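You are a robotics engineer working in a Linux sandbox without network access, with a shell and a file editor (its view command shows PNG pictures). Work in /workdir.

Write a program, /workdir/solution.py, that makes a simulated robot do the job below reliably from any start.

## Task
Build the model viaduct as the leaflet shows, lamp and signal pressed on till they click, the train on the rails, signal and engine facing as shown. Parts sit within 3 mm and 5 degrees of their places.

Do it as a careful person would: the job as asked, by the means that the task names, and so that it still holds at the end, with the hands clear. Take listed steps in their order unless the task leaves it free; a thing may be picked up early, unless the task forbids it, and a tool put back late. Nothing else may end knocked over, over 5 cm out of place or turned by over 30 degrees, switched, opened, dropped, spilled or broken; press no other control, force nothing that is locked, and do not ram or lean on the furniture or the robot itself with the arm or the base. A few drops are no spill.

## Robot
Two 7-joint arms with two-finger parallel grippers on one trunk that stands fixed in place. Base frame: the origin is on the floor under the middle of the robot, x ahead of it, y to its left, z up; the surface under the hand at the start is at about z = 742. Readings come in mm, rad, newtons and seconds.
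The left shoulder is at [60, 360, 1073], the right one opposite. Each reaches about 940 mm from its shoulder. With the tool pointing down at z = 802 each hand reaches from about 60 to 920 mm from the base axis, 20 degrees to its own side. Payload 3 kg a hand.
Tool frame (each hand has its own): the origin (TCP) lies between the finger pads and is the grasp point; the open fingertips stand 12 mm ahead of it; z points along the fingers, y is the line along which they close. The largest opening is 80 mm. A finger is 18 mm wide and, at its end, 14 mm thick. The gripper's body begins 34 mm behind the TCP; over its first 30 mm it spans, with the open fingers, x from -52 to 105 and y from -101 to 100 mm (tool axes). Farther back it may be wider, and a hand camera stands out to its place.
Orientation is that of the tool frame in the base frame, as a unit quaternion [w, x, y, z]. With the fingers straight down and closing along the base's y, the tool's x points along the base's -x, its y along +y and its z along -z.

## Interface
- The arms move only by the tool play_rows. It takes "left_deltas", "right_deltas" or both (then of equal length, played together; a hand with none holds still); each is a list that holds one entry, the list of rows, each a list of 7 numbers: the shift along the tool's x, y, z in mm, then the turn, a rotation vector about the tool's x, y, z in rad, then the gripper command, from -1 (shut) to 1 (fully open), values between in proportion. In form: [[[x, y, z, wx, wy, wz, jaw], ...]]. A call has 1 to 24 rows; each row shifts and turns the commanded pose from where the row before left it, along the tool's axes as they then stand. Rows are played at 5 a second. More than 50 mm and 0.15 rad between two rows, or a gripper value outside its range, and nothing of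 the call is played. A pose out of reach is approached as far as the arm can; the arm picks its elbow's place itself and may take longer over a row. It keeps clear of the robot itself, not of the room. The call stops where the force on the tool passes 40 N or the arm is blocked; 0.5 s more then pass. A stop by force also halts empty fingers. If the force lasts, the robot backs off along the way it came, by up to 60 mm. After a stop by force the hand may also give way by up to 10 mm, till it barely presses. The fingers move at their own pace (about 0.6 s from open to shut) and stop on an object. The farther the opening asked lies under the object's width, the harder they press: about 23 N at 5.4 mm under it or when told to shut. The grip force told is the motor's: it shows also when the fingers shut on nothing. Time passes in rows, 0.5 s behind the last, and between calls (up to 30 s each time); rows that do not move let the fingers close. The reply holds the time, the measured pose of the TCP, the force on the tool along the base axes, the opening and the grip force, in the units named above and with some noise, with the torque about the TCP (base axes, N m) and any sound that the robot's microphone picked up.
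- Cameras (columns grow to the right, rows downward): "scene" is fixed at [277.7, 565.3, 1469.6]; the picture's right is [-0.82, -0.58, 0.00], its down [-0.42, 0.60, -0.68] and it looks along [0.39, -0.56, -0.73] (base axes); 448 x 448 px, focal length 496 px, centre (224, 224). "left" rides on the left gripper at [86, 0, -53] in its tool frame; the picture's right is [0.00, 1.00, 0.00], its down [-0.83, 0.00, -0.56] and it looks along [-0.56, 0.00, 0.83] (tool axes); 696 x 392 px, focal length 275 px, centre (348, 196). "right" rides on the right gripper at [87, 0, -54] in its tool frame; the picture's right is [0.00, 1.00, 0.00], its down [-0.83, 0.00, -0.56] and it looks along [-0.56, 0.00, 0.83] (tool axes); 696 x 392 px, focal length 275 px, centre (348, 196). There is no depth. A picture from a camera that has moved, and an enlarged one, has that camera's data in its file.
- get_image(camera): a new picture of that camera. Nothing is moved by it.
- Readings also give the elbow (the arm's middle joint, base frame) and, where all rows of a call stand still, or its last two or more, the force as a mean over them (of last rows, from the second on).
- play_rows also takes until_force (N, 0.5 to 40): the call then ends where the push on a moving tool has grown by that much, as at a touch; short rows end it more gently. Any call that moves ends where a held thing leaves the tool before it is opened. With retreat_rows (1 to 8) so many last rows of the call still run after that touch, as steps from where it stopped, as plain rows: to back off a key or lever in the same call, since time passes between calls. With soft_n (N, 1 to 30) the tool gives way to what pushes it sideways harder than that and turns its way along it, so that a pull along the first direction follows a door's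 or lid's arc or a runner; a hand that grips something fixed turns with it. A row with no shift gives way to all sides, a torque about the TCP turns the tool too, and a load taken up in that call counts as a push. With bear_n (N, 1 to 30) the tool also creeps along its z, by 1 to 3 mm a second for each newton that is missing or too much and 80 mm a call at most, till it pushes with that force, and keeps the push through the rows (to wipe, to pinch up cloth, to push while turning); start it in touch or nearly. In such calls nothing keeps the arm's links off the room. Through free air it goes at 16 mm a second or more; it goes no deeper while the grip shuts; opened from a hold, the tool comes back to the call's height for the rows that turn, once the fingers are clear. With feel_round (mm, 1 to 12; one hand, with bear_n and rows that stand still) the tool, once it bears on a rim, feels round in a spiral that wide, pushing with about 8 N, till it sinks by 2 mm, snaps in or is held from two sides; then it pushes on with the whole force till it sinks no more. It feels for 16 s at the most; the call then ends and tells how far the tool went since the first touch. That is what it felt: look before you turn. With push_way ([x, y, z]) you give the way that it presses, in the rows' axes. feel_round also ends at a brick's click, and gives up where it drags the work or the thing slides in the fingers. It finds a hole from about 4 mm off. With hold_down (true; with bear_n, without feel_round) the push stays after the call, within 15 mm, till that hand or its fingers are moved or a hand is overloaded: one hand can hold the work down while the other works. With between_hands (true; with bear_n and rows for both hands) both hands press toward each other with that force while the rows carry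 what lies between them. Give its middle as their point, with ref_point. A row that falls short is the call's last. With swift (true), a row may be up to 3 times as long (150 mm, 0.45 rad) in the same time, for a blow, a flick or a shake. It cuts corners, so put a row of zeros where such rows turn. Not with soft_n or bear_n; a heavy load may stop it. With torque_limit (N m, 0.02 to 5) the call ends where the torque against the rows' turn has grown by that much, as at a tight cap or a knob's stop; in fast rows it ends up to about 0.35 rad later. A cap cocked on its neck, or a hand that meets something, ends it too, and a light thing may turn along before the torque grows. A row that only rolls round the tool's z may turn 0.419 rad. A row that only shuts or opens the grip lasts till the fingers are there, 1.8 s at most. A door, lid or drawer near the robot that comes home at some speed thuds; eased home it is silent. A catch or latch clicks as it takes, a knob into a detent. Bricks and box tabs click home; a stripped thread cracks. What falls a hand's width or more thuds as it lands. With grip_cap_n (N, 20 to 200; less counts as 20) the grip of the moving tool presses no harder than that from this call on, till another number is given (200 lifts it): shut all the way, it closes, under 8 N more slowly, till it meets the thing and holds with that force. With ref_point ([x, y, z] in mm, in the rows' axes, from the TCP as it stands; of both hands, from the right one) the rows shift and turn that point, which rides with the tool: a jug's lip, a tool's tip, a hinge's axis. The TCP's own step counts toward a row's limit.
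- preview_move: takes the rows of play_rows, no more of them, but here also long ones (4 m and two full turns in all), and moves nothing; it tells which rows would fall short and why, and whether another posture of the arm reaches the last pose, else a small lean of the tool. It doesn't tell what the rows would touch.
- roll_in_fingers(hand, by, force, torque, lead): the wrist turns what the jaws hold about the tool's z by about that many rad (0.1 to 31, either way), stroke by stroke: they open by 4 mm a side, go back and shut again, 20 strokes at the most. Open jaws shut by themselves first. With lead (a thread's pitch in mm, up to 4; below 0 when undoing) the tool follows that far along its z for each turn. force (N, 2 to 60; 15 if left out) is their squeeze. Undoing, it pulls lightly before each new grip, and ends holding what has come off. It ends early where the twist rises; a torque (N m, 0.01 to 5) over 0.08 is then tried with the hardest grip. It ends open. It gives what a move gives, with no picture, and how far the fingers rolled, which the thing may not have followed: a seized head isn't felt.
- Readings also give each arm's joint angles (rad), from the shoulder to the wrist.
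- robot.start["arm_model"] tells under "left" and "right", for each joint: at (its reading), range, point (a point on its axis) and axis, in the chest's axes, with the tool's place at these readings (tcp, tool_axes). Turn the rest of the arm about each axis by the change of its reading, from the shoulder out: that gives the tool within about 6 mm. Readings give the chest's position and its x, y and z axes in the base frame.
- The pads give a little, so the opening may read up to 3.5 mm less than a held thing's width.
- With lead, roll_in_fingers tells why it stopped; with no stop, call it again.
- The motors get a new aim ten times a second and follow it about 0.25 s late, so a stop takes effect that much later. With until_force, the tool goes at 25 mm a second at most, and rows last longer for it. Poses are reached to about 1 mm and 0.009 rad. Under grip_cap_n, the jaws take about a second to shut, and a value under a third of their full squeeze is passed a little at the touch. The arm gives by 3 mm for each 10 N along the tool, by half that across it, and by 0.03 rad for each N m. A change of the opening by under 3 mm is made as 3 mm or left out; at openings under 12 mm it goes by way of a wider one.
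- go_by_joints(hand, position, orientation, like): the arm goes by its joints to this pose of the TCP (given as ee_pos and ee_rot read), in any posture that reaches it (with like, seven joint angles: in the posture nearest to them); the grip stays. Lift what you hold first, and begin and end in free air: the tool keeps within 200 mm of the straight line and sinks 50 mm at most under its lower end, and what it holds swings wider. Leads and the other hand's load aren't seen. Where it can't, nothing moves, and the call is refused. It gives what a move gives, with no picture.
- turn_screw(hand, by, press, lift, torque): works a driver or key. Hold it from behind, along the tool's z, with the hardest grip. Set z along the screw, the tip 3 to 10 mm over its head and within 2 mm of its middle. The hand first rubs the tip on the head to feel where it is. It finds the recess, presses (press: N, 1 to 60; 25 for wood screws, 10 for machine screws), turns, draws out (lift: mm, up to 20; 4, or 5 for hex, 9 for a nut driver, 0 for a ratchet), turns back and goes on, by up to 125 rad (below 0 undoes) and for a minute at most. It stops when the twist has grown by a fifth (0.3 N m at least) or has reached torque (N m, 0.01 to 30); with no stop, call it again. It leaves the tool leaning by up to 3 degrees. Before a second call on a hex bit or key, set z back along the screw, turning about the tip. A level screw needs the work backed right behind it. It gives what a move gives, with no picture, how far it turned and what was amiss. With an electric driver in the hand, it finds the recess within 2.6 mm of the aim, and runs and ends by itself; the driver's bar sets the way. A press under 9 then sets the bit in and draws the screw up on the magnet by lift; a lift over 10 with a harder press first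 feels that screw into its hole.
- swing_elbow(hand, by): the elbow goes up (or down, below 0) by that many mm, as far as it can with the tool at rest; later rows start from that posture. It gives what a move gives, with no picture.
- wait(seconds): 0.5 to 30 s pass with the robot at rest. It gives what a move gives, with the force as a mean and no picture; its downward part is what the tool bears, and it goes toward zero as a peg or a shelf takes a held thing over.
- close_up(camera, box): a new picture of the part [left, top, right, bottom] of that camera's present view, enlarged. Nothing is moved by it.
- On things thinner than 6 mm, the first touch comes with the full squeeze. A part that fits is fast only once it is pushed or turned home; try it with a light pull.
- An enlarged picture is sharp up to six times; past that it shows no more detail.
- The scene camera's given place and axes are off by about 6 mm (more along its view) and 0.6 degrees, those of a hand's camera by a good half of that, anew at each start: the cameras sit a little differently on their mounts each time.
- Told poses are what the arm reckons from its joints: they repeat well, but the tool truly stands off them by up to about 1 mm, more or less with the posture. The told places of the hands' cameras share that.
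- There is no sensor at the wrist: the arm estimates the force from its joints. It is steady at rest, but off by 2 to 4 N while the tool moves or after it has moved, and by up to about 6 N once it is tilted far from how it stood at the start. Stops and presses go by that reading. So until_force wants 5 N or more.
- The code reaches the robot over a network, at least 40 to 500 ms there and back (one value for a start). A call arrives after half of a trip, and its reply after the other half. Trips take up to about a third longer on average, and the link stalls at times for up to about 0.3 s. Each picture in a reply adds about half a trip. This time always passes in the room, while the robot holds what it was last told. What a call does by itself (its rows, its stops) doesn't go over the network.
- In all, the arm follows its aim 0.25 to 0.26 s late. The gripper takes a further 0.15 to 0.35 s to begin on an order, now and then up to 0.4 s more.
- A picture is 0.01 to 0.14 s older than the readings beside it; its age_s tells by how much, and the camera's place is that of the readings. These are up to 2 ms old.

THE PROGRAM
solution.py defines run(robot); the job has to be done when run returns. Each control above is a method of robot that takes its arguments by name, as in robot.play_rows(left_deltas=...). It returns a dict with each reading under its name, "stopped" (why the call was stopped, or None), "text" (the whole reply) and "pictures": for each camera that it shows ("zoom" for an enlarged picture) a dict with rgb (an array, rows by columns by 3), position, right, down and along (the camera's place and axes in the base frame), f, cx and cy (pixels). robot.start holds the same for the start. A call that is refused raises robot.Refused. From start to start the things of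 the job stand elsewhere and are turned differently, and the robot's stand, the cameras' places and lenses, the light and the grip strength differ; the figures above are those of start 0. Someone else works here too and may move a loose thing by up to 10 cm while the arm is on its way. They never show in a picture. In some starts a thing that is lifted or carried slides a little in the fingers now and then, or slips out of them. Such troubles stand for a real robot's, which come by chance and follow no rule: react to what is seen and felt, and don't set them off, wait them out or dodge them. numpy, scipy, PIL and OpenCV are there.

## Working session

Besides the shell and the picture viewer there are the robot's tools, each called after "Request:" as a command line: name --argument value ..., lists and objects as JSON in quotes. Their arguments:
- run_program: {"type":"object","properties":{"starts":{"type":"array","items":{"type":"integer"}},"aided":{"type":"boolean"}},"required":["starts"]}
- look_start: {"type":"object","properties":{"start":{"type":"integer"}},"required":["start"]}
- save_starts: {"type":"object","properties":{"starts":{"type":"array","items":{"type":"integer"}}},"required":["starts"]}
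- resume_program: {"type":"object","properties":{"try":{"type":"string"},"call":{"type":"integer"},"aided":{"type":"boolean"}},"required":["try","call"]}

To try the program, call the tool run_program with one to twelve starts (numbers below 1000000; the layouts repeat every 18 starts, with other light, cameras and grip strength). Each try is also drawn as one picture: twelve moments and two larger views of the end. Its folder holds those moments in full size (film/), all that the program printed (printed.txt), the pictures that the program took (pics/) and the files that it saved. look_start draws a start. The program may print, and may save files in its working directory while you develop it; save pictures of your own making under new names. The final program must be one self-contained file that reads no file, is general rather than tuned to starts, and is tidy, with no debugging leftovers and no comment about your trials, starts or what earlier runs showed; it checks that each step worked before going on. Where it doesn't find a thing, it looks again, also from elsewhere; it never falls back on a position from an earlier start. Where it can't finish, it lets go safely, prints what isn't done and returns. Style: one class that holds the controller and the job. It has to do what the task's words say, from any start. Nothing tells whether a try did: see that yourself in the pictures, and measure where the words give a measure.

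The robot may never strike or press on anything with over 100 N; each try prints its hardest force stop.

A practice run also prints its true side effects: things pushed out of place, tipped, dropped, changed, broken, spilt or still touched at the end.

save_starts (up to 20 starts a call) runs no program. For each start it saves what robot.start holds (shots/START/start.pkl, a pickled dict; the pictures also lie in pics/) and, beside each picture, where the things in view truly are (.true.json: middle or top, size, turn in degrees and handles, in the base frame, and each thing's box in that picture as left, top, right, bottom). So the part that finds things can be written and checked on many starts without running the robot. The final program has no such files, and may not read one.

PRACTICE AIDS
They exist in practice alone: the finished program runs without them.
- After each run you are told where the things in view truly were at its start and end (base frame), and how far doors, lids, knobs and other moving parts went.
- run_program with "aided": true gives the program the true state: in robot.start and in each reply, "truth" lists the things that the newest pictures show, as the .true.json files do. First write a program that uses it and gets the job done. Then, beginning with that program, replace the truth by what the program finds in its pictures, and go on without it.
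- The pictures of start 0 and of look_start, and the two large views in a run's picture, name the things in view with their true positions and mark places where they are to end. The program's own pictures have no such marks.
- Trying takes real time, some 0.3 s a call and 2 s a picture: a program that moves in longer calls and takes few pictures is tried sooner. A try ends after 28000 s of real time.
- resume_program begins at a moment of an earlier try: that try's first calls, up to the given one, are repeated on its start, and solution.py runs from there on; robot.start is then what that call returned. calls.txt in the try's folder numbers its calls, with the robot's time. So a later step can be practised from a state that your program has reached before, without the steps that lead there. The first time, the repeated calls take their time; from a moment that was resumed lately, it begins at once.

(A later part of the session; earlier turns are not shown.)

```bash
cd /workdir && cat src/40_arm.py src/50_grasp.py debug.py build.py sm.sh lg.sh
```

```text
# ---------------------------------------------------------------- the arm's reach

def make_arm(model, chest):
    """The joints of one arm in the base frame, at the readings that the robot gives with them."""
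    return SimpleNamespace(at=np.array(model['at']), limits=np.array(model['range']),
                           points=apply(chest, model['point']), axes=unit(np.array(model['axis']) @ chest[:3, :3].T),
                           tool=chest @ pose(model['tcp'], np.array(model['tool_axes']).T))


def forward(arm, angles):
    """Joint points, joint axes and the tool's position and axes for rows of joint angles."""
    rotation = np.tile(np.eye(3), (len(angles), 1, 1))
    shift = np.zeros((len(angles), 3))
    points, axes = [], []
    for point, axis, change in zip(arm.points, arm.axes, (angles - arm.at).T):
        points.append(rotation @ point + shift)
        axes.append(rotation @ axis)
        cross = np.cross(np.eye(3), axis)
        change = change[:, None, None]
        rotation = rotation @ (np.eye(3) + np.sin(change) * cross + (1 - np.cos(change)) * (cross @ cross))
        shift = points[-1] - rotation @ point
    return np.stack(points, 1), np.stack(axes, 1), rotation @ arm.tool[:3, 3] + shift, rotation @ arm.tool[:3, :3]


def solve_arm(arm, tools):
    """Elbow-up joint angles for tool poses, and the room (rad) left to the joint limits: below zero out of reach."""
    tools = np.asarray(tools)
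    low, high = arm.limits.T.copy()
    low[3] = STRETCHED_ELBOW
    angles = np.tile(ELBOW_UP, (len(tools), 1))
    wrist = tools[:, :3, 3] - 200 * tools[:, :3, 2] - arm.points[0]
    own = forward(arm, angles[:1])[2][0] - arm.points[0]
    angles[:, 0] += (np.arctan2(wrist[:, 1], wrist[:, 0]) - np.arctan2(own[1], own[0])) * np.sign(arm.axes[0, 2])
    for step in range(30):
        points, axes, position, rotation = forward(arm, angles)
        lean = np.cross(rotation[:, :, 2], tools[:, :3, 2])
        error = np.hstack([(tools[:, :3, 3] - position) / 300, lean])
        tilting = axes - rotation[:, None, :, 2] * (axes @ rotation[:, :, 2:])
        jacobian = np.concatenate([np.cross(axes, position[:, None] - points) / 300, tilting], 2)[:, :6]
        ease = -angles[:, :6] * [0, 0, 0.4, 0, 0.03, 0] * (step < 22)
        error -= np.einsum('nji,nj->ni', jacobian, ease)
        gram = jacobian.transpose(0, 2, 1) @ jacobian + 0.003 * np.eye(6)
        change = ease + (jacobian @ np.linalg.solve(gram, error[..., None]))[..., 0]
        angles[:, :6] = (angles[:, :6] + change.clip(-0.4, 0.4)).clip(low[:6], high[:6])
    points, axes, position, rotation = forward(arm, angles)
    sine = (np.cross(rotation[:, :, 0], tools[:, :3, 0]) * axes[:, 6]).sum(1)
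    middle = (low[6] + high[6]) / 2
    roll = angles[:, 6] + np.arctan2(sine, (rotation[:, :, 0] * tools[:, :3, 0]).sum(1))
    angles[:, 6] = (roll - middle + np.pi) % (2 * np.pi) - np.pi + middle
    miss = np.linalg.norm(tools[:, :3, 3] - position, axis=1) + 100 * np.linalg.norm(
        tools[:, :3, 2] - rotation[:, :, 2], axis=1)
    room = np.minimum(angles - low, high - angles).min(1)
    return angles, np.where(miss < 2, room, -1.0), points


# ---------------------------------------------------------------- grasps and ways

# Per kind, best first: the axis along which the jaws close, the middle of the gripped faces, the width there,
# how far the fingertips reach past that middle, and how far toward the camera a long part is taken off its middle.
GRIPS = {
    'abutment': [(X, (5.45, 0, 82), 13, 9, 0), (Y, (5.45, 0, 82), 35.9, 9, 0), (Y, (-1, 0, 54.5), 44, 8, 0),
                 (X, (-1, 0, 54.5), 30, 8, 0), (Y, (0, 0, 30), 35.8, 8, 0), (X, (0, 0, 30), 23.8, 8, 0)],
    'pier': [(Y, (0, 0, 54.5), 44, 9, 0), (X, (0, 0, 54.5), 28, 9, 0), (Y, (0, 0, 30), 35.8, 7, 0), (X, (0, 0, 30), 19.8, 9, 0)],
    'hut': [(X, (0, 0, 17), 30, 8, 0), (Y, (0, 0, 17), 20.5, 8, 0)],
    'arch': [(Y, (0, 0, 34), 36, 10, 0), (X, (0, 0, 27), 69, 8, 0), (Y, (0, 0, 27), 36, 9, 24), (Y, (0, 0, 27), 36, 9, -24)],
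    'deck': [(Y, (0, 0, 10), 58.2, 7, 18), (Y, (0, 0, 10), 58.2, 7, 0), (Y, (0, 0, 10), 58.2, 7, 34)],
    'track': [(Y, (0, 0, 7), 24.2, 2.2, 30), (Y, (0, 0, 7), 24.2, 2.2, 45), (Y, (0, 0, 7), 24.2, 2.2, 15)],
    'parapet': [(Y, (0, 0, 15.5), 8.2, 3, 18), (Y, (0, 0, 15.5), 8.2, 3, 34), (Y, (0, 0, 15.5), 8.2, 3, 0)],
    'wagon': [(Y, (0, 0, 19), 23.6, 6, 0), (X, (0, 0, 18), 43.6, 6, 0)],
    'engine': [(Y, (-3, 0, 20), 24.2, 7, 0), (X, (0, 0, 20), 53, 7, 0)],
}
POST_WIDTH = 4.6


def grasp_from(axis, approach, middle, width, depth, ahead, cost):
    """A grasp: the tool's pose in the part's frame, the width held, the opening to come and go with, and a cost."""
    rotation = np.column_stack([np.cross(axis, approach), axis, approach])
    cosine = max(abs(approach[2]), np.hypot(*approach[:2]))
    tips = middle + ahead * np.sign(rotation[0, 0]) * X + approach * (depth - 9 * np.sqrt(max(0, 1 - cosine ** 2))) / cosine
    return SimpleNamespace(frame=pose(tips - 12 * approach, rotation), width=width, opening=min(80, max(17, round(width + 9))),
                           cost=cost, from_top=approach[2] < -0.85)


def grasps_of(kind, frame):
    """All grasps in which the hand touches a part, which now has the given pose, with the pads alone."""
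    grasps = []
    if kind.name in POSTS:
        for axis, angle in product((turn(Z, a) @ Y for a in range(0, 360, 45)), (0, -15, 15, -30, 30)):
            grasps.append(grasp_from(axis, turn(axis, angle) @ -Z, (0, 0, 27), POST_WIDTH, 10.2, 0, 0))
        if frame[2, 2] < 0.7:
            level = unit(np.cross(Z, frame[2, :3]))
            for axis, angle, z in product((level, -level), [*range(-75, -44, 3), *range(45, 76, 3), 90, -90], (26, 30, 34)):
                grasps.append(grasp_from(axis, turn(axis, angle) @ -Z, (0, 0, z), POST_WIDTH, 3.6, 0, 0))
            for axis, angle in product((level, -level), (45, 60, 75, 90, -90, -75, -60, -45)):
                grasps.append(grasp_from(axis, turn(axis, angle) @ -Z, (0, 0, 6), 15, 4, 0, 0))
            along = np.cross(level, frame[2, :3])
            for side, angle in product((1, -1), (0, -15, 15, -30, 30)):
                middle, depth = (0, 0, kind.high[2] / 2), frame[2, 3] + frame[2, 2] * kind.high[2] / 2 - TABLE_Z - height_over_table(kind, frame) - 0.8
                grasps.append(grasp_from(side * along, turn(along, angle) @ -frame[2, :3], middle, kind.high[2] + 0.8, depth, 0, 4))
    for rank, (axis, middle, width, depth, ahead) in enumerate(GRIPS.get(kind.name, ())):
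        for side, angle in product((1, -1), range(0, 360, 15)):
            grasps.append(grasp_from(side * axis, turn(axis, angle) @ -Z, middle, width, depth, ahead, 0.4 * rank))
    return [grasp for grasp in grasps if gap_between(HAND_BODY, grasp.frame, kind.skin, 4) > 3
            and gap_between(fingers(grasp.width + 2), grasp.frame, kind.skin, 1) > 0.05]


def hand_gaps(tool, opening, cloud):
    """How near the fingers and the hand's body come to the cloud on their way straight down to a pose."""
    return (min(gap_between(fingers(opening), shifted(tool, rise * Z), cloud, 5) for rise in (0, 12, 28)),
            min(gap_between(HAND_BODY, shifted(tool, rise * Z), cloud, 15) for rise in (0, 30)))


def grasp_costs(arms, kind, frame, grasps, cloud):
    """The cost, per hand and grasp, of taking or leaving a part at a pose; infinite where that can't be done."""
    tools = frame @ np.array([grasp.frame for grasp in grasps])
    lean = np.degrees(np.arccos((-tools[:, 2, 2]).clip(-1, 1)))
    headroom = height_over_table(HAND_BODY, tools) + min(0, height_over_table(kind, frame) * -1)
    fair = np.flatnonzero((lean < 68) & (np.abs(tools[:, 2, 1]) < 0.2) & (headroom > 3.5))
    costs = np.full((len(arms), len(grasps)), np.inf)
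    if len(fair) == 0:
        return costs
    raised = tools[fair] + 50 * np.outer([0, 0, 1, 0], [0, 0, 0, 1])
    for row, arm in zip(costs, arms):
        _, room, joints = solve_arm(arm, np.concatenate([tools[fair], raised]))
        room = np.where(joints[:, 5, 0] > 270, room, -1).reshape(2, -1).min(0)
        row[fair] = np.where(room > 0.06, 3 * (1 - room / 0.35).clip(0) ** 2, np.inf)
    cloud = np.vstack([cloud[np.linalg.norm(cloud - frame[:3, 3], axis=1) < 330 + kind.radius], apply(frame, kind.skin)])
    for i in np.flatnonzero(np.isfinite(costs).any(0)):
        tips, hand = hand_gaps(tools[i], grasps[i].opening, cloud)
        low = height_over_table(fingers(grasps[i].opening), tools[i]) - min(0, height_over_table(kind, frame))
        hand = min(hand, headroom[i])
        crowded = 4 * (1 - tips / 5) ** 2 + 4 * (1 - hand / 15) ** 2 if tips > 0.3 and hand > 3 and low > 0.3 else np.inf
        costs[:, i] += crowded + (lean[i] / 25) ** 2
    return costs


def stages_at(spot, kind, frame, cloud):
    """The poses in which a part, which now has the given pose, could be left at a spot."""
    if kind.name in POSTS:
        middle = apply(frame, kind.centre)
        rests = [kind.rests[0], shifted(frame, -np.r_[middle[:2], TABLE_Z + height_over_table(kind, frame)])][:1 + (frame[2, 2] < 0.7)]
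    else:
        rests = [rest @ twin for rest in kind.rests for twin in kind.symmetry[:1 if rest[2, 2] > 0.9 else None]
                 if (kind.corners @ rest[2, :3]).max() + rest[2, 3] < 100]
    stages = [pose(spot, turn(Z, heading)) @ rest for rest in rests for heading in range(0, 360, 30)]
    return [stage for stage in stages if gap_between(kind, stage, cloud, 20) >= 20 and apply(stage, kind.corners)[:, 0].min() > 330]


def line(start, end, step=40.0, spin=0):
    """Poses, a row apart, from one pose to another, with so many more full rolls of the tool on the way."""
    rotation = rotation_between(start, end)
    roll = 2 * np.pi * spin
    angle = np.linalg.norm(rotation + roll * unit(start[:3, 2] + end[:3, 2])) + 2 * abs(spin) * np.linalg.norm(np.cross(rotation, start[:3, 2]))
    count = int(max(np.linalg.norm(end[:3, 3] - start[:3, 3]) / step, angle / 0.135)) + 1
    shares = np.cumsum([0.4, *[1] * count, 0.4] if count > 1 else [1])
    return [pose(start[:3, 3] + share * (end[:3, 3] - start[:3, 3]),
                 Rotation.from_rotvec(share * rotation).as_matrix() @ start[:3, :3] @ turn(Z, share * 360 * spin))
            for share in shares / shares[-1]]


def followable(arm, poses):
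    """Whether the arm can go through the poses without meeting a joint's limit."""
    angles, room, _ = solve_arm(arm, poses)
    return room.min() > 0.02 and np.abs(np.diff(angles[:, 6])).max(initial=0) < 1


def find_way(arm, start, end, carried, cloud, room, floor):
    """Poses that lead up, across and down, as low as the (shape, pose in the tool) pairs keep clear of the cloud.

    On the way down they have to keep 'room' mm from it; a long way across is to pass above the height 'floor'.
    """
    def raised(frame, z):
        return shifted(frame, max(0, z - frame[2, 3]) * Z)

    def clear(tool, margin, height=0):
        return all(height_over_table(form, tool @ place) > max(margin, height) and gap_between(form, tool @ place, cloud, margin) >= margin
                   for form, place in carried)

    if not all(clear(shifted(end, rise * Z), room) for rise in range(0, 100, 12)):
        return None
    floor *= np.linalg.norm(end[:2, 3] - start[:2, 3]) > 80
    for (margin, height), z in product(((18, floor), (18, 0), (6, 0)), range(int(min(start[2, 3], end[2, 3])), 1130, 15)):
        first, last = raised(start, z), raised(end, z)
        for spin in (0, 1, -1) if clear(first, margin, height) and clear(last, margin, height) else ():
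            across = line(first, last, 20, spin)
            if followable(arm, [start, first, *across, end]):
                if all(clear(tool, margin, height) for tool in across):
                    legs = [(start, first, 0), (first, last, spin), (last, end, 0)]
                    return [tool for a, b, rolls in legs if not np.allclose(a, b) for tool in line(a, b, 45, rolls)]
                break
    return None


def looking_at(point, heading, slant, distance, mount):
    """The tool pose whose camera looks at a point along a heading, 'slant' degrees off straight down."""
    axes = turn(Z, heading) @ turn(Y, -slant) @ np.column_stack([Y, X, -Z])
    return pose(point - distance * axes[:, 2], axes) @ inverse(mount)
# ---- dev only
import pickle, time, traceback
_LOG = open('log.txt', 'w', buffering=1); _REC = []; _T0 = time.time(); _N = [0, 0]
np.set_printoptions(legacy='1.25', suppress=True, precision=1, linewidth=200)
def _f(x):
    if isinstance(x, np.ndarray) and x.shape == (4, 4):
        return f'<{x[0,3]:.1f},{x[1,3]:.1f},{x[2,3]:.1f} yaw{np.degrees(np.arctan2(x[1,0],x[0,0])):.1f} tilt{np.degrees(np.arccos(np.clip(x[2,2],-1,1))):.1f}>'
    if isinstance(x, (float, np.floating)): return f'{x:.2f}'
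    return str(x)
def note(*a): print(f'[{time.time()-_T0:.0f}s c{_N[1]}]', *map(_f, a), file=_LOG)
def note_play(self, hand, rows, options):
    r = self.reading; t = self.tool(hand); extra = [l for l in r['text'].split('\n') if l.strip() and 'joints allow' not in l and not l.startswith(('left_', 'right_', 'time', 'chest', 'truth'))]
    note(' play', hand[0], len(rows), options or '', f"t={r['time']:.0f}", t[:3, 3], 'err', t[:3, 3] - self.aim[hand][:3, 3], angle_between(t, self.aim[hand]), 'F', r[hand + '_force'], 'gap', self.gap(hand), (r['stopped'] or '')[:70], ' | '.join(l for l in extra if l not in (r['stopped'] or ''))[:300])
def note_view(self, hand, view, picture, gap):
    view.number = _N[0]; _N[0] += 1
    _REC.append(dict(what='view', n=view.number, call=_N[1], hand=hand, jpg=cv2.imencode('.png', picture['rgb'])[1], f=view.f, cx=picture['cx'], cy=picture['cy'], view=view, tool=view.tool, gap=gap, truth=_TRUTH[0]))
def note_fit(what, view, form, frame, sure, prior):
    name = getattr(form, 'name', 'asm'); d = apply(frame, form.centre) - apply(prior, form.centre)
    note(what, f'v{view.number}', name, float(sure), frame, 'd', d, np.degrees(rotation_between(prior, frame)))
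    _REC.append(dict(what=what, n=view.number, name=name, members=[(m.name, p) for m, p in form.members], frame=frame, prior=prior, sure=sure, blockers=[(b.name, p) for b, p in view.blockers[1:]]))
def note_world(self):
    note('world', self.mat, [p.kind.name for p in self.parts if p.frame is None])
    _REC.append(dict(what='world', mat=self.mat, fixtures=self.fixtures, base=self.base.frame, parts=[(p.kind.name, p.frame) for p in self.parts]))
def note_plan(p):
    t = p.part.frame @ p.grasp.frame; e = p.end @ p.grasp.frame
    lean = lambda t: round(float(np.degrees(np.arccos(np.clip(-t[2, 2], -1, 1)))))
    note('PLAN', p.part.kind.name, p.hand, 'cost', p.cost, 'w', p.grasp.width, 'lean', lean(t), lean(e), 'from', p.part.frame, 'to', 'slot' if p.twin is not None else p.end)
def note_state(self):
    start = {k: v for k, v in self.robot.start.items() if k not in ('pictures', 'truth')}
    start['pictures'] = {c: {**p, 'rgb': p['rgb'].shape} for c, p in self.robot.start['pictures'].items()}
    st = {k: getattr(self, k) for k in ('aim', 'opening', 'mount', 'mount_error', 'parked', 'mat', 'fixtures')}
    st.update(start=start, base=self.base.frame, parts=[(p.frame, p.slot and p.slot.number, p.last_seen, p.early_moves) for p in self.parts], reading={k: v for k, v in self.reading.items() if k not in ('pictures', 'truth')})
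    _REC.append(dict(what='state', call=_N[1], blob=pickle.dumps(st))); note('state')
def _restore(robot):
    import base64, zlib
    st = pickle.loads(zlib.decompress(base64.b64decode(_STATE[1]))); _N[1] = _STATE[0]
    robot.start = st.pop('start')
    for p in robot.start['pictures'].values(): p['rgb'] = np.zeros(p['rgb'], np.uint8)
    self = ViaductBuilder(robot); self.base.frame = st.pop('base')
    for p, (frame, slot, seen, early) in zip(self.parts, st.pop('parts')):
        p.frame, p.last_seen, p.early_moves = frame, seen, early
        if slot is not None: p.slot = self.slots[slot]; p.slot.part = p
    vars(self).update(st); self.survey = lambda: None
    self.run()
_STATE = None
_TRUTH = [None]
class _Robot:
    def __init__(s, r): s._r = r; s.start = r.start; s.Refused = r.Refused
    def __getattr__(s, name):
        def call(**k):
            _N[1] += 1; out = getattr(s._r, name)(**k); _TRUTH[0] = out.get('truth'); return out
        return call
_run = run
def run(robot):
    try: (_restore if _STATE else _run)(_Robot(robot))
    except Exception:
        note(traceback.format_exc()); print('CRASH', traceback.format_exc()[-300:])
    finally:
        for r in _REC:
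            if 'view' in r: r['camera'] = r.pop('view').camera
        pickle.dump(_REC, open('rec.pkl', 'wb'))
import glob,sys,re
parts=[open(f).read().rstrip('\n') for f in sorted(glob.glob('/workdir/src/*.py'))]
s='\n\n\n'.join(parts)+'\n'
if 'final' in sys.argv: s=''.join(l for l in s.splitlines(True) if not l.rstrip().endswith('#D'))
else: s+='\n\n'+open('/workdir/debug.py').read()
if 'resume' in sys.argv:
    import pickle,zlib,base64
    R=pickle.load(open(glob.glob(f'/workdir/runs/{sys.argv[2]}*/rec.pkl')[0],'rb')); r=[r for r in R if r['what']=='state' and r['call']<=int(sys.argv[3])][-1]
    s=s.replace('_STATE = None',f"_STATE = ({r['call']}, {base64.b64encode(zlib.compress(r['blob']))!r})"); print('resume at call',r['call'])
compile(s,'solution.py','exec'); open('/workdir/solution.py','w').write(s); print(len(s.splitlines()),'lines')
#!/bin/bash
# summary of a run: plans, mishaps, finds after the survey
W=${W:-140} /workdir/lg.sh $1 ${2:-48} ${3:-99999} | grep -E 'PLAN|MISHAP|found|heard|Error' | sed -E 's/ err \[.*heard/ heard/; s/\.[0-9]+//g; s/ cost / /; s/ from / /'
#!/bin/bash
# lg.sh run [from-call] [to-call]
awk -v a=${2:-0} -v b=${3:-99999} '{ if (match($0,/ c[0-9]+\]/)) c=substr($0,RSTART+2,RLENGTH-3)+0; if (c>=a && c<=b) print }' /workdir/runs/$1*/log.txt | grep -v '^    ' | sed -E "s/\{'until_force': ([0-9.]+)\}/UF\1/; s/stopped in row ([0-9]+) \((left|right) hand\)/STOP\1/; s/: the force on the tool changed.*as[a-z ]*//; s/^\[[0-9]+s /[/; s/ +/ /g" | cut -c1-${W:-200}
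```

```bash
cd /workdir && cat src/30_fit.py
```

```text
# ---------------------------------------------------------------- fitting a shape to pictures

def project(view, points):
    """Pixel (array) coordinates of the points, and their depth."""
    local = (points - view.camera[:3, 3]) @ view.camera[:3, :3]
    depth = np.maximum(local[..., 2], 1e-3)
    return local[..., :2] / depth[..., None] * view.f + view.centre, depth


def in_picture(view, pixels, margin=0):
    size = np.array(view.image.shape[1::-1]) - 1
    return ((pixels > margin) & (pixels < size - margin)).all(-1)


def lookup(image, pixels):
    grid = pixels.reshape(len(pixels), -1, 2).astype(np.float32)
    values = cv2.remap(image, grid, None, cv2.INTER_LINEAR, borderMode=cv2.BORDER_REPLICATE)
    return values.reshape(pixels.shape[:-1] + image.shape[2:])


def unblocked(view, points, bodies):
    """Which points the view sees past the given (shape, pose) pairs and past the hand's own parts."""
    eye = view.camera[:3, 3]
    free = np.ones(len(points), bool)
    rays = unit(points - eye)
    for form, frame in [*bodies, *view.blockers]:
        middle = apply(frame, form.centre) - eye
        near = free & (np.linalg.norm(np.cross(rays, middle), axis=1) < form.radius)
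        if near.any():
            back = inverse(frame)
            free[near] = ~hidden(form.planes, apply(back, points[near]), apply(back, eye))
    return free


def trace_edges(view, form, frame, others, reach, width):
    """Looks across each visible edge piece, 'reach' mm to both sides, for colour steps 'width' mm wide.

    Gives per piece its step strength at evenly spaced offsets, and how a move of the shape shifts it.
    """
    edges = form.edges
    points = apply(frame, edges.points)
    half = edges.half @ frame[:3, :3].T
    ray = unit(points - view.camera[:3, 3])
    facing = np.einsum('nkj,nj->nk', edges.normals, ray @ frame[:3, :3]) < 0
    weight = np.where(facing.all(1), edges.crisp, facing.any(1))
    across = np.cross(half, ray)
    weight = weight * np.minimum(np.linalg.norm(across, axis=1), 2.0)
    pixels, depth = project(view, points)
    keep = np.flatnonzero((weight > 0.1) & in_picture(view, pixels, 4) & (depth > 20))
    keep = keep[unblocked(view, points[keep], [*((member, frame @ place) for member, place in form.members), *others])]
    if len(keep) == 0:
        return None
    points, half, across, pixels = points[keep], half[keep], unit(across[keep]), pixels[keep]
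    pixel_size = np.median(depth[keep]) / view.f
    step = max(0.7 * pixel_size, width / 3)
    wide = max(2, round(width / step))
    count = max(4, round(reach / step))
    offsets = np.arange(-count - wide, count + wide + 1) * step
    along = (project(view, points + half)[0] - pixels)[:, None, None]
    sideways = (project(view, points + across)[0] - pixels)[:, None, None]
    grid = pixels[:, None, None] + offsets[:, None, None] * sideways + np.linspace(-1, 1, 7)[:, None] * along
    profile = lookup(view.image, grid).mean(2)
    kernel = np.sin(np.linspace(-np.pi, np.pi, 2 * wide + 3))[1:-1]
    change = ndimage.correlate1d(profile, kernel / kernel.clip(0).sum(), axis=1)[:, wide:-wide]
    brighter = change.mean(2, keepdims=True)
    strength = np.sqrt(brighter[..., 0] ** 2 + 3 * ((change - brighter) ** 2).sum(2))
    lever = points - apply(frame, form.centre)
    return SimpleNamespace(strength=strength, offsets=offsets[wide:-wide], step=step, weight=weight[keep],
                           jacobian=np.hstack([across, np.cross(lever, across)]), index=keep, pixels=pixels)


def trace_all(views, form, frame, others, reach, width):
    traces = [trace_edges(view, form, frame, others, reach, width) for view in views]
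    return [trace for trace in traces if trace is not None]


def nearest_steps(trace, expected, spread):
    """Per edge piece the offset of the best colour step near the expected one, and how far to trust it."""
    s = trace.strength
    peak = (s[:, 1:-1] >= s[:, :-2]) & (s[:, 1:-1] > s[:, 2:])
    bend = np.minimum(s[:, :-2] - 2 * s[:, 1:-1] + s[:, 2:], -1e-6)
    where = trace.offsets[1:-1] + trace.step * (0.5 * (s[:, :-2] - s[:, 2:]) / bend).clip(-0.5, 0.5)
    clear = s[:, 1:-1] ** 2 / (s[:, 1:-1] ** 2 + 0.07 ** 2)
    nearness = 1 / (1 + ((where - expected[:, None]) / spread) ** 2) ** 2
    best = (peak * clear * nearness * s[:, 1:-1] ** 0.3).argmax(1)
    rows = np.arange(len(s))
    return where[rows, best], (peak * clear * nearness)[rows, best]


def slide_to_edges(views, form, frame, others, moves, reach):
    """Tries all combinations of the moves (twists at their largest) and keeps the one that suits the edges best."""
    traces = trace_all(views, form, frame, others, 1.6 * reach, max(0.6, reach / 5))
    if not traces:
        return frame
    twists = np.array(list(product(np.linspace(-1, 1, 15), repeat=len(moves)))) @ moves
    score = 0
    for trace in traces:
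        clear = trace.strength / (trace.strength + 0.12)
        clear -= clear.mean(1, keepdims=True)
        column = np.rint((twists @ trace.jacobian.T - trace.offsets[0]) / trace.step).astype(int)
        score = score + clear[np.arange(len(clear)), column.clip(0, clear.shape[1] - 1)] @ trace.weight
    return twisted(frame, twists[np.argmax(score)], apply(frame, form.centre))


def snap_to_edges(views, form, frame, others, stiffness, prior=None, spreads=(1.0, 0.5, 0.25)):
    """Least squares fit of the pose to the edges; 'stiffness' (6 x 6) ties it to the prior pose.

    Gives the pose, the share of the edges that were found, and the information matrix of the fit.
    """
    prior = frame if prior is None else prior
    support, information = 0.0, np.zeros((6, 6))
    for spread in spreads:
        traces = trace_all(views, form, frame, others, 3 * spread, 0.6 * spread)
        if not traces:
            break
        centre = apply(frame, form.centre)
        drift = np.r_[centre - apply(prior, form.centre), rotation_between(prior, frame)]
        twist = np.zeros(6)
        for _ in range(5):
            information, pull, found = np.zeros((6, 6)), np.zeros(6), 0.0
            for trace in traces:
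                noise = max(spread, 1.2 * trace.step)
                where, trust = nearest_steps(trace, trace.jacobian @ twist, noise)
                weighted = trace.jacobian.T * (trust * trace.weight) / (4 * noise ** 2)
                information += weighted @ trace.jacobian
                pull += weighted @ where
                found += np.minimum(1, 2.5 * trust) @ trace.weight
            twist = np.linalg.solve(information + stiffness, pull - stiffness @ drift)
        frame = twisted(frame, twist, centre)
        support = found / sum(trace.weight.sum() for trace in traces)
    return frame, support, information


def stiffness_of(shifts, degrees, axes=np.eye(3)):
    """Inverse covariance of a pose known to within the given shifts and turns along the given axes."""
    both = np.kron(np.eye(2), axes)
    return both @ np.diag(np.r_[shifts, np.radians(degrees)] ** -2.0) @ both.T




def fit_in_hand(view, kind, frame, others, reach):
    """Fits a part that may have slid or swung between the pads; gives its pose and how sure that is."""
    axes = view.tool[:3, :3]
    swing = min(reach / kind.radius, 0.3) * axes[:, 1]
    lever = apply(frame, kind.centre) - view.tool[:3, 3]
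    moves = np.array([np.r_[reach * axes[:, 0], 0, 0, 0], np.r_[reach * axes[:, 2], 0, 0, 0], np.r_[np.cross(swing, lever), swing]])
    start = slide_to_edges([view], kind, frame, others, moves, reach)
    spin = 20 if kind.name in POSTS else 1
    frame, support, _ = snap_to_edges([view], kind, start, others, stiffness_of((3, 1, 3), (1, 4, spin), axes))
    return frame, support * colour_match([view], kind, frame, others)[0]
```

```bash
cd /workdir && cat src/35_find.py
```

```text
# ---------------------------------------------------------------- finding things in pictures

# Brightness, red over green and green over blue (logarithms, against the grey mat), then the leeway of each.
PAINTS = {
    'baize': (-0.1, -0.4, 0.14, 0.45, 0.15, 0.1),
    'ballast': (0.05, 0.08, 0.09, 0.55, 0.12, 0.11), 'black': (-0.6, 0.08, 0.04, 0.5, 0.12, 0.12),
    'brass': (0.05, 0.17, 0.8, 0.45, 0.12, 0.3), 'brick': (-0.35, 0.6, 0.27, 0.45, 0.24, 0.15),
    'cream': (0.45, 0.06, 0.19, 0.45, 0.07, 0.08), 'dark green': (-0.45, -0.24, 0.16, 0.38, 0.13, 0.11),
    'door': (-0.55, -0.12, -0.04, 0.4, 0.16, 0.1), 'earth': (-0.3, 0.2, 0.27, 0.45, 0.12, 0.2),
    'glass': (0.45, 0.02, 0.35, 0.45, 0.1, 0.16), 'grass': (-0.04, -0.12, 0.75, 0.4, 0.1, 0.22),
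    'green': (-0.35, -0.5, 0.5, 0.45, 0.18, 0.18), 'load': (-0.3, 0.2, 0.6, 0.9, 0.12, 0.7),
    'mat': (-0.03, 0.0, 0.0, 0.35, 0.06, 0.05), 'paper': (0.55, 0.02, 0.04, 0.5, 0.08, 0.09),
    'red': (-0.25, 0.72, 0.25, 0.4, 0.25, 0.22),
    'slate': (-0.2, -0.03, -0.06, 0.35, 0.07, 0.045), 'steel': (0.5, 0.0, 0.03, 0.45, 0.08, 0.08),
    'stone': (0.35, 0.13, 0.33, 0.45, 0.09, 0.15), 'wall': (0.1, 0.09, 0.14, 0.5, 0.1, 0.12),
    'water': (-0.05, -0.4, -0.07, 0.45, 0.15, 0.1), 'white': (0.62, -0.01, 0.02, 0.33, 0.08, 0.07),
    'wood': (0.45, 0.15, 0.28, 0.35, 0.07, 0.1), 'yellow': (-0.05, 0.27, 1.05, 0.5, 0.12, 0.3),
}
MAT_COLOUR = np.array([4.73, 0.10, 0.04], np.float32)
SHADOW_TINT = np.array([1, -0.12, -0.1], np.float32)
CELL = 2.0
MAT_SIZE = np.array([330, 760])
VERBOSE = False #D
# The marks that tell which way round a nearly symmetric part lies: their paint, and points on them.
MARKS = {'base': ('cream', [(-70 + x, -44 + y, 10) for x in (-8, 0, 8) for y in (-4, 4)]),
         'deck': ('brass', [(x, 21.5, z) for x in (-103, 103) for z in (18, 20, 21.5)])}


def tones(image):
    return np.stack([image.mean(-1), image[..., 0] - image[..., 1], image[..., 1] - image[..., 2]], -1)


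def likeness(colours, paint, shade=0.0, shadow=0.0):
    """How well colours suit a paint, 0 to 1, on a face that should be 'shade' and may be 'shadow' darker than a top."""
    spec = np.array(PAINTS[paint], np.float32)
    miss = colours - spec[:3]
    miss[..., 0] += shade
    miss -= miss[..., :1].clip(-np.reshape(shadow, (-1, 1)), 0) * SHADOW_TINT
    return 1 / (1 + ((miss / spec[3:]) ** 2).sum(-1) ** 2 / 4)


def told_camera(picture):
    axes = np.column_stack([picture['right'], picture['down'], picture['along']])
    return pose(picture['position'], Rotation.from_matrix(axes).as_matrix())


def make_view(picture, camera, tool, gap):
    """A hand's picture made ready for use: logarithmic, balanced on the grey mat, the fingers masked."""
    image = np.log(picture['rgb'].astype(np.float32) + 25)
    colours = tones(cv2.GaussianBlur(image, (0, 0), 1.0)) - MAT_COLOUR
    sparse = colours[::4, ::4].reshape(-1, 3)
    grey = sparse[(np.abs(sparse) < (0.4, 0.08, 0.07)).all(1)]
    if len(grey) > 0.1 * len(sparse):
        colours -= np.median(grey, axis=0)
    view = SimpleNamespace(image=image, colours=colours, camera=camera, tool=tool, f=picture['f'],
                           centre=np.array([picture['cx'], picture['cy']]) - 0.5,
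                           blockers=[(fingers(round(gap), 1.0), tool)], mask=np.ones(image.shape[:2], np.float32))
    return masked(view, view.blockers)


def masked(view, bodies):
    """The view without the pixels that the (shape, pose) pairs cover."""
    mask = view.mask.copy()
    for form, frame in bodies:
        for s in form.solids:
            outline = cv2.convexHull(project(view, apply(frame, s.points))[0].clip(-2e4, 2e4).astype(np.int32))
            cv2.fillConvexPoly(mask, outline, 0)
    return SimpleNamespace(**{**vars(view), 'mask': mask})


def plan_layer(views, area, z):
    """The pictures laid on the level plane at height z over area (x0, y0, x1, y1), in cells, rows along x.

    Gives the mean colour, the mean direction of edges (as cosine and sine of twice their normal's angle)
    and the number of pictures that show each cell.
    """
    rows, columns = int((area[2] - area[0]) / CELL), int((area[3] - area[1]) / CELL)
    colours, edges = np.zeros((rows, columns, 3), np.float32), np.zeros((rows, columns, 2), np.float32)
    count = np.zeros((rows, columns, 1), np.float32)
    fine = CELL / 2
    for view in views:
        origin = np.array([area[0] - fine / 2, area[1] - fine / 2, z]) - view.camera[:3, 3]
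        lens = np.array([[view.f, 0, view.centre[0]], [0, view.f, view.centre[1]], [0, 0, 1]])
        warp = lens @ view.camera[:3, :3].T @ np.column_stack([fine * Y, fine * X, origin])
        flat, seen = (cv2.warpPerspective(image, warp, (2 * columns, 2 * rows), flags=cv2.INTER_LINEAR | cv2.WARP_INVERSE_MAP)
                      for image in (view.colours, view.mask))
        seen = cv2.erode((seen > 0.99).astype(np.uint8), np.ones((5, 5), np.uint8))
        left, top, width, height = cv2.boundingRect(seen[::2, ::2].copy())
        if width == 0:
            continue
        cells, crop = np.s_[top:top + height, left:left + width], np.s_[2 * top:2 * (top + height), 2 * left:2 * (left + width)]
        flat = cv2.GaussianBlur(flat[crop], (0, 0), 0.7)
        dx, dy = (cv2.Sobel(flat, cv2.CV_32F, a, b, scale=0.25) for a, b in ((0, 1), (1, 0)))
        xx, xy, yy = (np.einsum('ijk,ijk->ij', a, b) for a, b in ((dx, dx), (dx, dy), (dy, dy)))
        direction = np.dstack([xx - yy, 2 * xy]) / (xx + yy + 0.14 ** 2)[..., None]
        weight = seen[crop][::2, ::2, None]
        colours[cells] += weight * flat[::2, ::2]
        edges[cells] += weight * cv2.GaussianBlur(direction, (0, 0), 1.1)[::2, ::2]
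        count[cells] += weight
    return colours / np.maximum(count, 1), edges / np.maximum(count, 1), count[..., 0]


def look_from_above(kind, rest):
    """A few surface points with their paint, and edge points with their direction, that show from above."""
    back = inverse(rest)
    eye = apply(back, 5000 * Z)
    up = back[:3, 2]
    faces, edges = kind.faces, kind.edges
    spots = np.flatnonzero((faces.normals @ up > 0.5) & (faces.points @ up + rest[2, 3] < 100))
    for slant in (X, -X, Y, -Y):
        spots = spots[~hidden(kind.planes, faces.points[spots], apply(back, 5000 * Z + 1200 * slant))]
    tops = (edges.normals @ up > 0.2).sum(1)
    flat = np.abs(unit(edges.half) @ up) < 0.9
    lines = np.flatnonzero(flat & ((tops == 1) | (tops == 2) & (edges.crisp == 1)) & (edges.points @ up + rest[2, 3] < 100))
    lines = lines[~hidden(kind.planes, edges.points[lines], eye)]
    random = np.random.default_rng(0)
    spots = random.permutation(spots)[:40]
    length = np.linalg.norm(edges.half[lines], axis=1)
    lines = random.choice(lines, min(len(lines), 70), replace=False, p=length / length.sum())
    along = edges.half[lines] @ rest[:3, :3].T
    return (apply(rest, faces.points[spots]), faces.paints[spots],
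            apply(rest, edges.points[lines]), np.arctan2(along[:, 1], along[:, 0]) + np.pi / 2)


def likely_poses(layer, area, kind, rest, level, taken, count):
    """The best matches (score, pose), seen from above, of a kind lying in one way on a top at height 'level'."""
    spots, paints, lines, normals = look_from_above(kind, rest)
    reach = np.linalg.norm(np.vstack([spots, lines])[:, :2], axis=1).max()
    pad = int(reach / CELL) + 2
    maps = {}

    def padded(z, paint):
        key = (4 * round((level + z) / 4), paint)
        if key not in maps:
            colours, edges, seen = layer(key[0])
            image = edges if paint is None else np.where(seen > 0, likeness(colours, paint), 0.5)[..., None]
            maps[key] = np.pad(image.transpose(2, 0, 1), ((0, 0), (pad, pad), (pad, pad))).astype(np.float32)
        return maps[key]

    rows, columns = layer(4 * round(level / 4))[2].shape
    best, best_yaw = np.zeros((rows, columns), np.float32), np.zeros((rows, columns))
    for yaw in np.linspace(0, 360, 4 * int(np.clip(0.55 * reach, 9, 90)), endpoint=False):
        rotation = turn(Z, yaw)[:2, :2] / CELL
        colour, edge = np.zeros_like(best), np.zeros_like(best)
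        for (i, j), z, paint in zip(np.rint(spots[:, :2] @ rotation.T).astype(int) + pad, spots[:, 2], paints):
            colour += padded(z, paint)[0, i:i + rows, j:j + columns]
        for (i, j), z, angle in zip(np.rint(lines[:, :2] @ rotation.T).astype(int) + pad, lines[:, 2], 2 * (normals + np.radians(yaw))):
            cosine, sine = padded(z, None)[:, i:i + rows, j:j + columns]
            edge += cv2.addWeighted(cosine, np.cos(angle), sine, np.sin(angle), 0)
        score = edge * colour ** 2
        best_yaw[score > best] = yaw
        np.maximum(best, score, out=best)
    peaks = np.argwhere((best == ndimage.maximum_filter(best, 9)) & (best > 0))
    peaks = peaks[np.argsort(-best[tuple(peaks.T)])][:20 * count]
    matches = ((best[i, j] / len(lines) / len(spots) ** 2, pose((area[0] + CELL * i, area[1] + CELL * j, level), turn(Z, best_yaw[i, j])) @ rest)
               for i, j in peaks)
    return list(islice((match for match in matches if not overlaps(kind, match[1], taken)), count))


def overlaps(kind, frame, bodies, depth=2.5):
    """Whether the shape reaches into any of the (shape, pose) pairs."""
    points = apply(frame, kind.faces.points[::max(1, len(kind.faces.points) // 150)])
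    middle = apply(frame, kind.centre)
    for form, place in bodies:
        if np.linalg.norm(apply(place, form.centre) - middle) < form.radius + kind.radius:
            local = apply(inverse(place), points)
            if (clearance(form.planes, local).min(1) < 0).mean() > 0.1 or clearance(form.planes, local).min() < -depth:
                return True
    return False


def colour_match(views, form, frame, others):
    """How well the visible surface has its paints, 0 to 1, and how much of it the pictures show."""
    pick = slice(None, None, max(1, len(form.faces.points) // 900))
    points, paints = apply(frame, form.faces.points[pick]), form.faces.paints[pick]
    normals = form.faces.normals[pick] @ frame[:3, :3].T
    suits, showing = {}, 0.0
    for view in views:
        pixels = project(view, points)[0]
        seen = (unit(view.camera[:3, 3] - points) * normals).sum(1) > 0.25
        seen[seen] = ~hidden(form.planes, form.faces.points[pick][seen], apply(inverse(frame), view.camera[:3, 3]))
        possible = seen.sum()
        seen &= in_picture(view, pixels, 2)
        seen[seen] = unblocked(view, points[seen], others)
        showing = max(showing, seen.sum() / max(possible, 1))
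        for paint in set(paints[seen]):
            chosen = seen & (paints == paint)
            shade = 0.3 * (1 - normals[chosen, 2].clip(0))
            shadow = (1 - np.linalg.norm(points[chosen] - view.tool[:3, 3], axis=1) / 200).clip(0)
            suits.setdefault(paint, []).extend(likeness(lookup(view.colours, pixels[chosen]), paint, shade, shadow))
    if not suits:
        return 0.0, 0.0
    means = [np.log(np.mean(values) + 0.03) for values in suits.values()]
    return np.exp(np.average(means, weights=[len(values) ** 0.5 for values in suits.values()])), showing


def level_moves(form, reach):
    return np.array([[reach, 0, 0, 0, 0, 0], [0, reach, 0, 0, 0, 0], [0, 0, 0, 0, 0, min(reach / form.radius, 0.2)]])


def settle(views, kind, frame, others, reach=4.0, loose=1.0):
    """Fits a thing that rests on a top to the pictures; gives its pose and how sure that is, 0 to 1.

    'loose' scales how far its height and lean may give.
    """
    start = slide_to_edges(views, kind, frame, others, level_moves(kind, reach), reach)
    lean = loose * (1.5 if kind.radius < 70 else 0.6)
    stiffness = stiffness_of((4, 4, 0.7 * loose), (lean, lean, 5))
    frame, support, _ = snap_to_edges(views, kind, start, others, stiffness, spreads=(1.5, 0.8, 0.4))
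    colour, showing = colour_match(views, kind, frame, others)
    return frame, support * colour * min(1.0, 0.4 + showing)


def settle_lengthwise(views, kind, frame, others, loose=1.0):
    """As settle, but a long part, whose ends tell little, is tried at several places along its length."""
    frame, sureness = settle(views, kind, frame, others, loose=loose)
    shifts = (-24, -16, -8, 8, 16, 24) if kind.radius > 70 and sureness > 0.15 else ()
    tries = [settle(views, kind, frame @ pose(shift * X), others, loose=loose) for shift in shifts]
    return max([(frame, sureness), *tries], key=lambda item: item[1])


def best_views(views, point, count=3):
    """The pictures that show a point largest and nearest to their middle."""
    def worth(view):
        pixel, depth = project(view, point)
        edge = min(*pixel, *(np.array(view.image.shape[1::-1]) - pixel))
        return min(edge * depth / view.f, 40) * view.f / depth
    return sorted((view for view in views if worth(view) > 0), key=worth, reverse=True)[:count]


def right_way_round(views, kind, frame):
    """Of a nearly symmetric part's two headings, the one in which its marks show."""
    if kind.name not in MARKS:
        return frame
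    paint, marks = MARKS[kind.name]

    def marked(heading):
        total = 0.0
        for view in views:
            pixels = project(view, apply(heading, marks))[0]
            total += likeness(lookup(view.colours, pixels), paint) @ in_picture(view, pixels)
        return total
    return max((frame, frame @ pose(rotation=turn(Z, 180))), key=marked)


def find_mat(layer, area):
    """The grey mat's near, right, far and left edge."""
    colours, _, seen = layer(TABLE_Z)
    grey = np.where(seen > 0, likeness(colours, 'mat') - likeness(colours, 'wood') - likeness(colours, 'baize') - 0.1, 0)
    cover = cv2.matchTemplate(grey.astype(np.float32), np.ones((MAT_SIZE / CELL).astype(int), np.float32), cv2.TM_CCORR)
    corner = area[:2] + CELL * (np.array(np.unravel_index(cover.argmax(), cover.shape)) - 0.5)
    return np.r_[corner, corner + MAT_SIZE]


def find_leaflets(layer, area, mat):
    """Points all over the leaflets, which stand behind the mat and lean back, wherever there is or may be paper."""
    colours, _, seen = layer(TABLE_Z)
    rows = slice(int((mat[2] + 12 - area[0]) / CELL), int((mat[2] + 30 - area[0]) / CELL))
    paper = ((likeness(colours[rows], 'paper') > 0.5) | (seen[rows] == 0)).mean(0) > 0.4
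    paper = ndimage.binary_opening(ndimage.binary_closing(np.pad(paper, 100, 'edge'), iterations=20), iterations=20)
    ys = area[1] + CELL * (np.flatnonzero(ndimage.binary_dilation(paper, iterations=5)) - 100)
    ys = ys[ys < mat[3] - 60][::4]
    return np.array([(mat[2] + 4 + 0.57 * height, y, TABLE_Z + height) for y in ys for height in range(0, 275, 10)]).reshape(-1, 3)


def find_strangers(views, known, mat):
    """Points over whatever stands on the neighbour's green mat, to the right of the grey one."""
    area = (mat[0] + 8, mat[1] - 200, mat[2] - 8, mat[1] - 30)
    colours, _, seen = plan_layer([masked(view, known) for view in views], area, TABLE_Z)
    strange = ndimage.binary_opening((likeness(colours, 'baize') < 0.15) & (seen > 0), iterations=4)
    spots = area[:2] + 3 * CELL * np.argwhere(ndimage.binary_dilation(strange)[::3, ::3])
    return np.array([(x, y, TABLE_Z + height) for x, y in spots for height in (10, 25, 38)]).reshape(-1, 3)


def search(views, layer, area, kind, rests, known, level=TABLE_Z, count=4):
    """Fair matches of a kind within the area and clear of the known things, as (sureness, kind, pose)."""
    guesses = []
    for rest in rests:
        for score, frame in likely_poses(layer, area, kind, rest, level, known, 6 * count):
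            near = best_views(views, apply(frame, kind.centre))
            for guess in (frame, twisted(frame, np.r_[0, 0, 0, 0, 0, np.pi], apply(frame, kind.centre))):
                if guess is frame or all(angle_between(guess, frame @ twin) > 20 for twin in kind.symmetry):
                    colour, showing = colour_match(near, kind, guess, known)
                    guesses.append((colour * min(1.0, 0.4 + showing) * score ** 0.5, guess, near))
    found = []
    for _, guess, near in sorted(guesses, key=lambda item: -item[0])[:2 * count]:
        frame, sureness = settle(near, kind, guess, known)
        if not overlaps(kind, frame, known):
            found.append((sureness, kind, right_way_round(best_views(views, frame[:3, 3], 8), kind, frame)))
    return found


def sight_base(view, kind, frame, reaches):
    """The base's pose as one picture shows it and the weight (root of the information) of that; None if unclear."""
    if in_picture(view, project(view, apply(frame, kind.edges.points))[0], 10).mean() < 0.4:
        return None
    for reach in reaches:
        frame = slide_to_edges([view], kind, frame, [], np.hstack([view.camera[:3, :3].T * reach, np.zeros((3, 3))]), reach)
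        frame = slide_to_edges([view], kind, frame, [], level_moves(kind, reach / 2), reach / 2)
    frame, support, information = snap_to_edges([view], kind, frame, [], stiffness_of((5, 5, 5), (1, 1, 1)), spreads=(2, 1, 0.5, 0.25))
    spread = np.linalg.inv(information + stiffness_of((5, 5, 5), (1, 1, 1))) + np.linalg.inv(stiffness_of((0.3, 0.3, 0.3), (0.06, 0.06, 0.06)))
    print('   sight',round(support,2),frame[:3,3],np.sqrt(np.diag(np.linalg.inv(information)))*[1,1,1,57,57,57]) if VERBOSE else 0 #D
    return (frame, np.linalg.cholesky(np.linalg.inv(spread)).T) if support > 0.5 else None


def calibrate(views, kind, frame, reaches):
    """How a camera truly sits on its mount, from pictures of the base: the correction, the base's pose, the misfit."""
    sightings = [(view.camera, *sighting) for view in views if (sighting := sight_base(view, kind, frame, reaches))]
    if len(sightings) < 3:
        return pose(), frame, np.inf

    def unpacked(unknowns):
        return twisted(pose(), unknowns[:6], np.zeros(3)), pose((*unknowns[6:8], TABLE_Z), turn(Z, unknowns[8]))

    def misfit(unknowns):
        mount, base = unpacked(unknowns)
        misses = [unknowns[:6] / (5, 5, 5, 0.01, 0.01, 0.01)]
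        for camera, seen, weight in sightings:
            seen = camera @ mount @ inverse(camera) @ seen
            misses.append(weight @ np.r_[apply(seen, kind.centre) - apply(base, kind.centre), rotation_between(base, seen)])
        return np.concatenate(misses)

    guess = np.r_[np.zeros(6), frame[:2, 3], np.degrees(np.arctan2(frame[1, 0], frame[0, 0]))]
    result = least_squares(misfit, guess, loss='soft_l1', x_scale='jac')
    print('   res',result.fun[6:].reshape(-1,6), 'sd',np.sqrt(np.diag(np.linalg.inv(result.jac.T@result.jac)))*[1,1,1,57,57,57,1,1,1]) if VERBOSE else 0 #D
    return *unpacked(result.x), np.sqrt(np.mean(result.fun ** 2))
```

```bash
cd /workdir && ./sm.sh 013_start2 | head -70; echo ------; ./sm.sh 013_start3 | head -60
```

```text
[c58] PLAN abutment left 0 w 13 lean 0 0 <773,171,742 yaw5 tilt0> to slot
[c76] PLAN abutment left 8 w 35 lean 45 45 <867,197,742 yaw7 tilt0> to slot
[c94] PLAN pier left 3 w 44 lean 16 15 <840,78,742 yaw160 tilt1> to slot
[c107] MISHAP the hand met something
[c119] found pier 0 <503,-12,753 yaw51 tilt87>
[c119] PLAN pier left 12 w 44 lean 31 30 <909,276,742 yaw-163 tilt0> to <479,-270,740 yaw180 tilt0>
[c132] PLAN pier right 0 w 44 lean 0 0 <478,-271,741 yaw-179 tilt0> to slot
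[c144] MISHAP the arm fell short
[c155] found pier 0 <627,-89,743 yaw60 tilt0>
[c155] PLAN pier right 0 w 44 lean 0 0 <627,-89,743 yaw60 tilt0> to slot
[c164] MISHAP the arm fell short
[c176] found pier 0 <628,-89,743 yaw-119 tilt0>
[c176] PLAN pier right 0 w 44 lean 0 0 <628,-89,743 yaw-119 tilt0> to slot
[c185] MISHAP the arm fell short
[c197] found pier 0 <628,-90,743 yaw120 tilt0>
[c197] PLAN pier right 0 w 44 lean 0 0 <628,-90,743 yaw120 tilt0> to slot
[c206] MISHAP the arm fell short
[c208] MISHAP the arm fell short
[c210] MISHAP the arm fell short
[c212] MISHAP the arm fell short
RuntimeError: the arm fell short
RuntimeError: the arm fell short
------
[c68] PLAN abutment left 1 w 13 lean 15 15 <697,276,742 yaw67 tilt0> to slot
[c78] MISHAP the abutment slipped out of the fingers
[c87] found abutment 0 <747,-175,756 yaw127 tilt89>
[c87] PLAN engine right 9 w 24 lean 1 0 <704,-246,741 yaw147 tilt0> to <379,0,740 yaw0 tilt0>
[c100] PLAN parapet right 13 w 8 lean 1 0 <633,-286,742 yaw89 tilt1> to <379,-150,740 yaw60 tilt0>
[c113] PLAN deck left 9 w 58 lean 0 0 <525,-90,742 yaw-89 tilt0> to <504,-30,742 yaw-60 tilt0>
[c127] PLAN lamp right 30 w 4 lean 5 5 <695,-321,750 yaw-127 tilt94> to <354,153,748 yaw172 tilt94>
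[c140] MISHAP there is no way to take the abutment to its place
[c149] MISHAP there is no way to take the abutment to its place
[c157] MISHAP there is no way to take the abutment to its place
[c165] MISHAP there is no way to take the abutment to its place
[c171] MISHAP there is no way to take the abutment to its place
[c177] MISHAP there is no way to take the abutment to its place
[c183] MISHAP there is no way to take the abutment to its place
```

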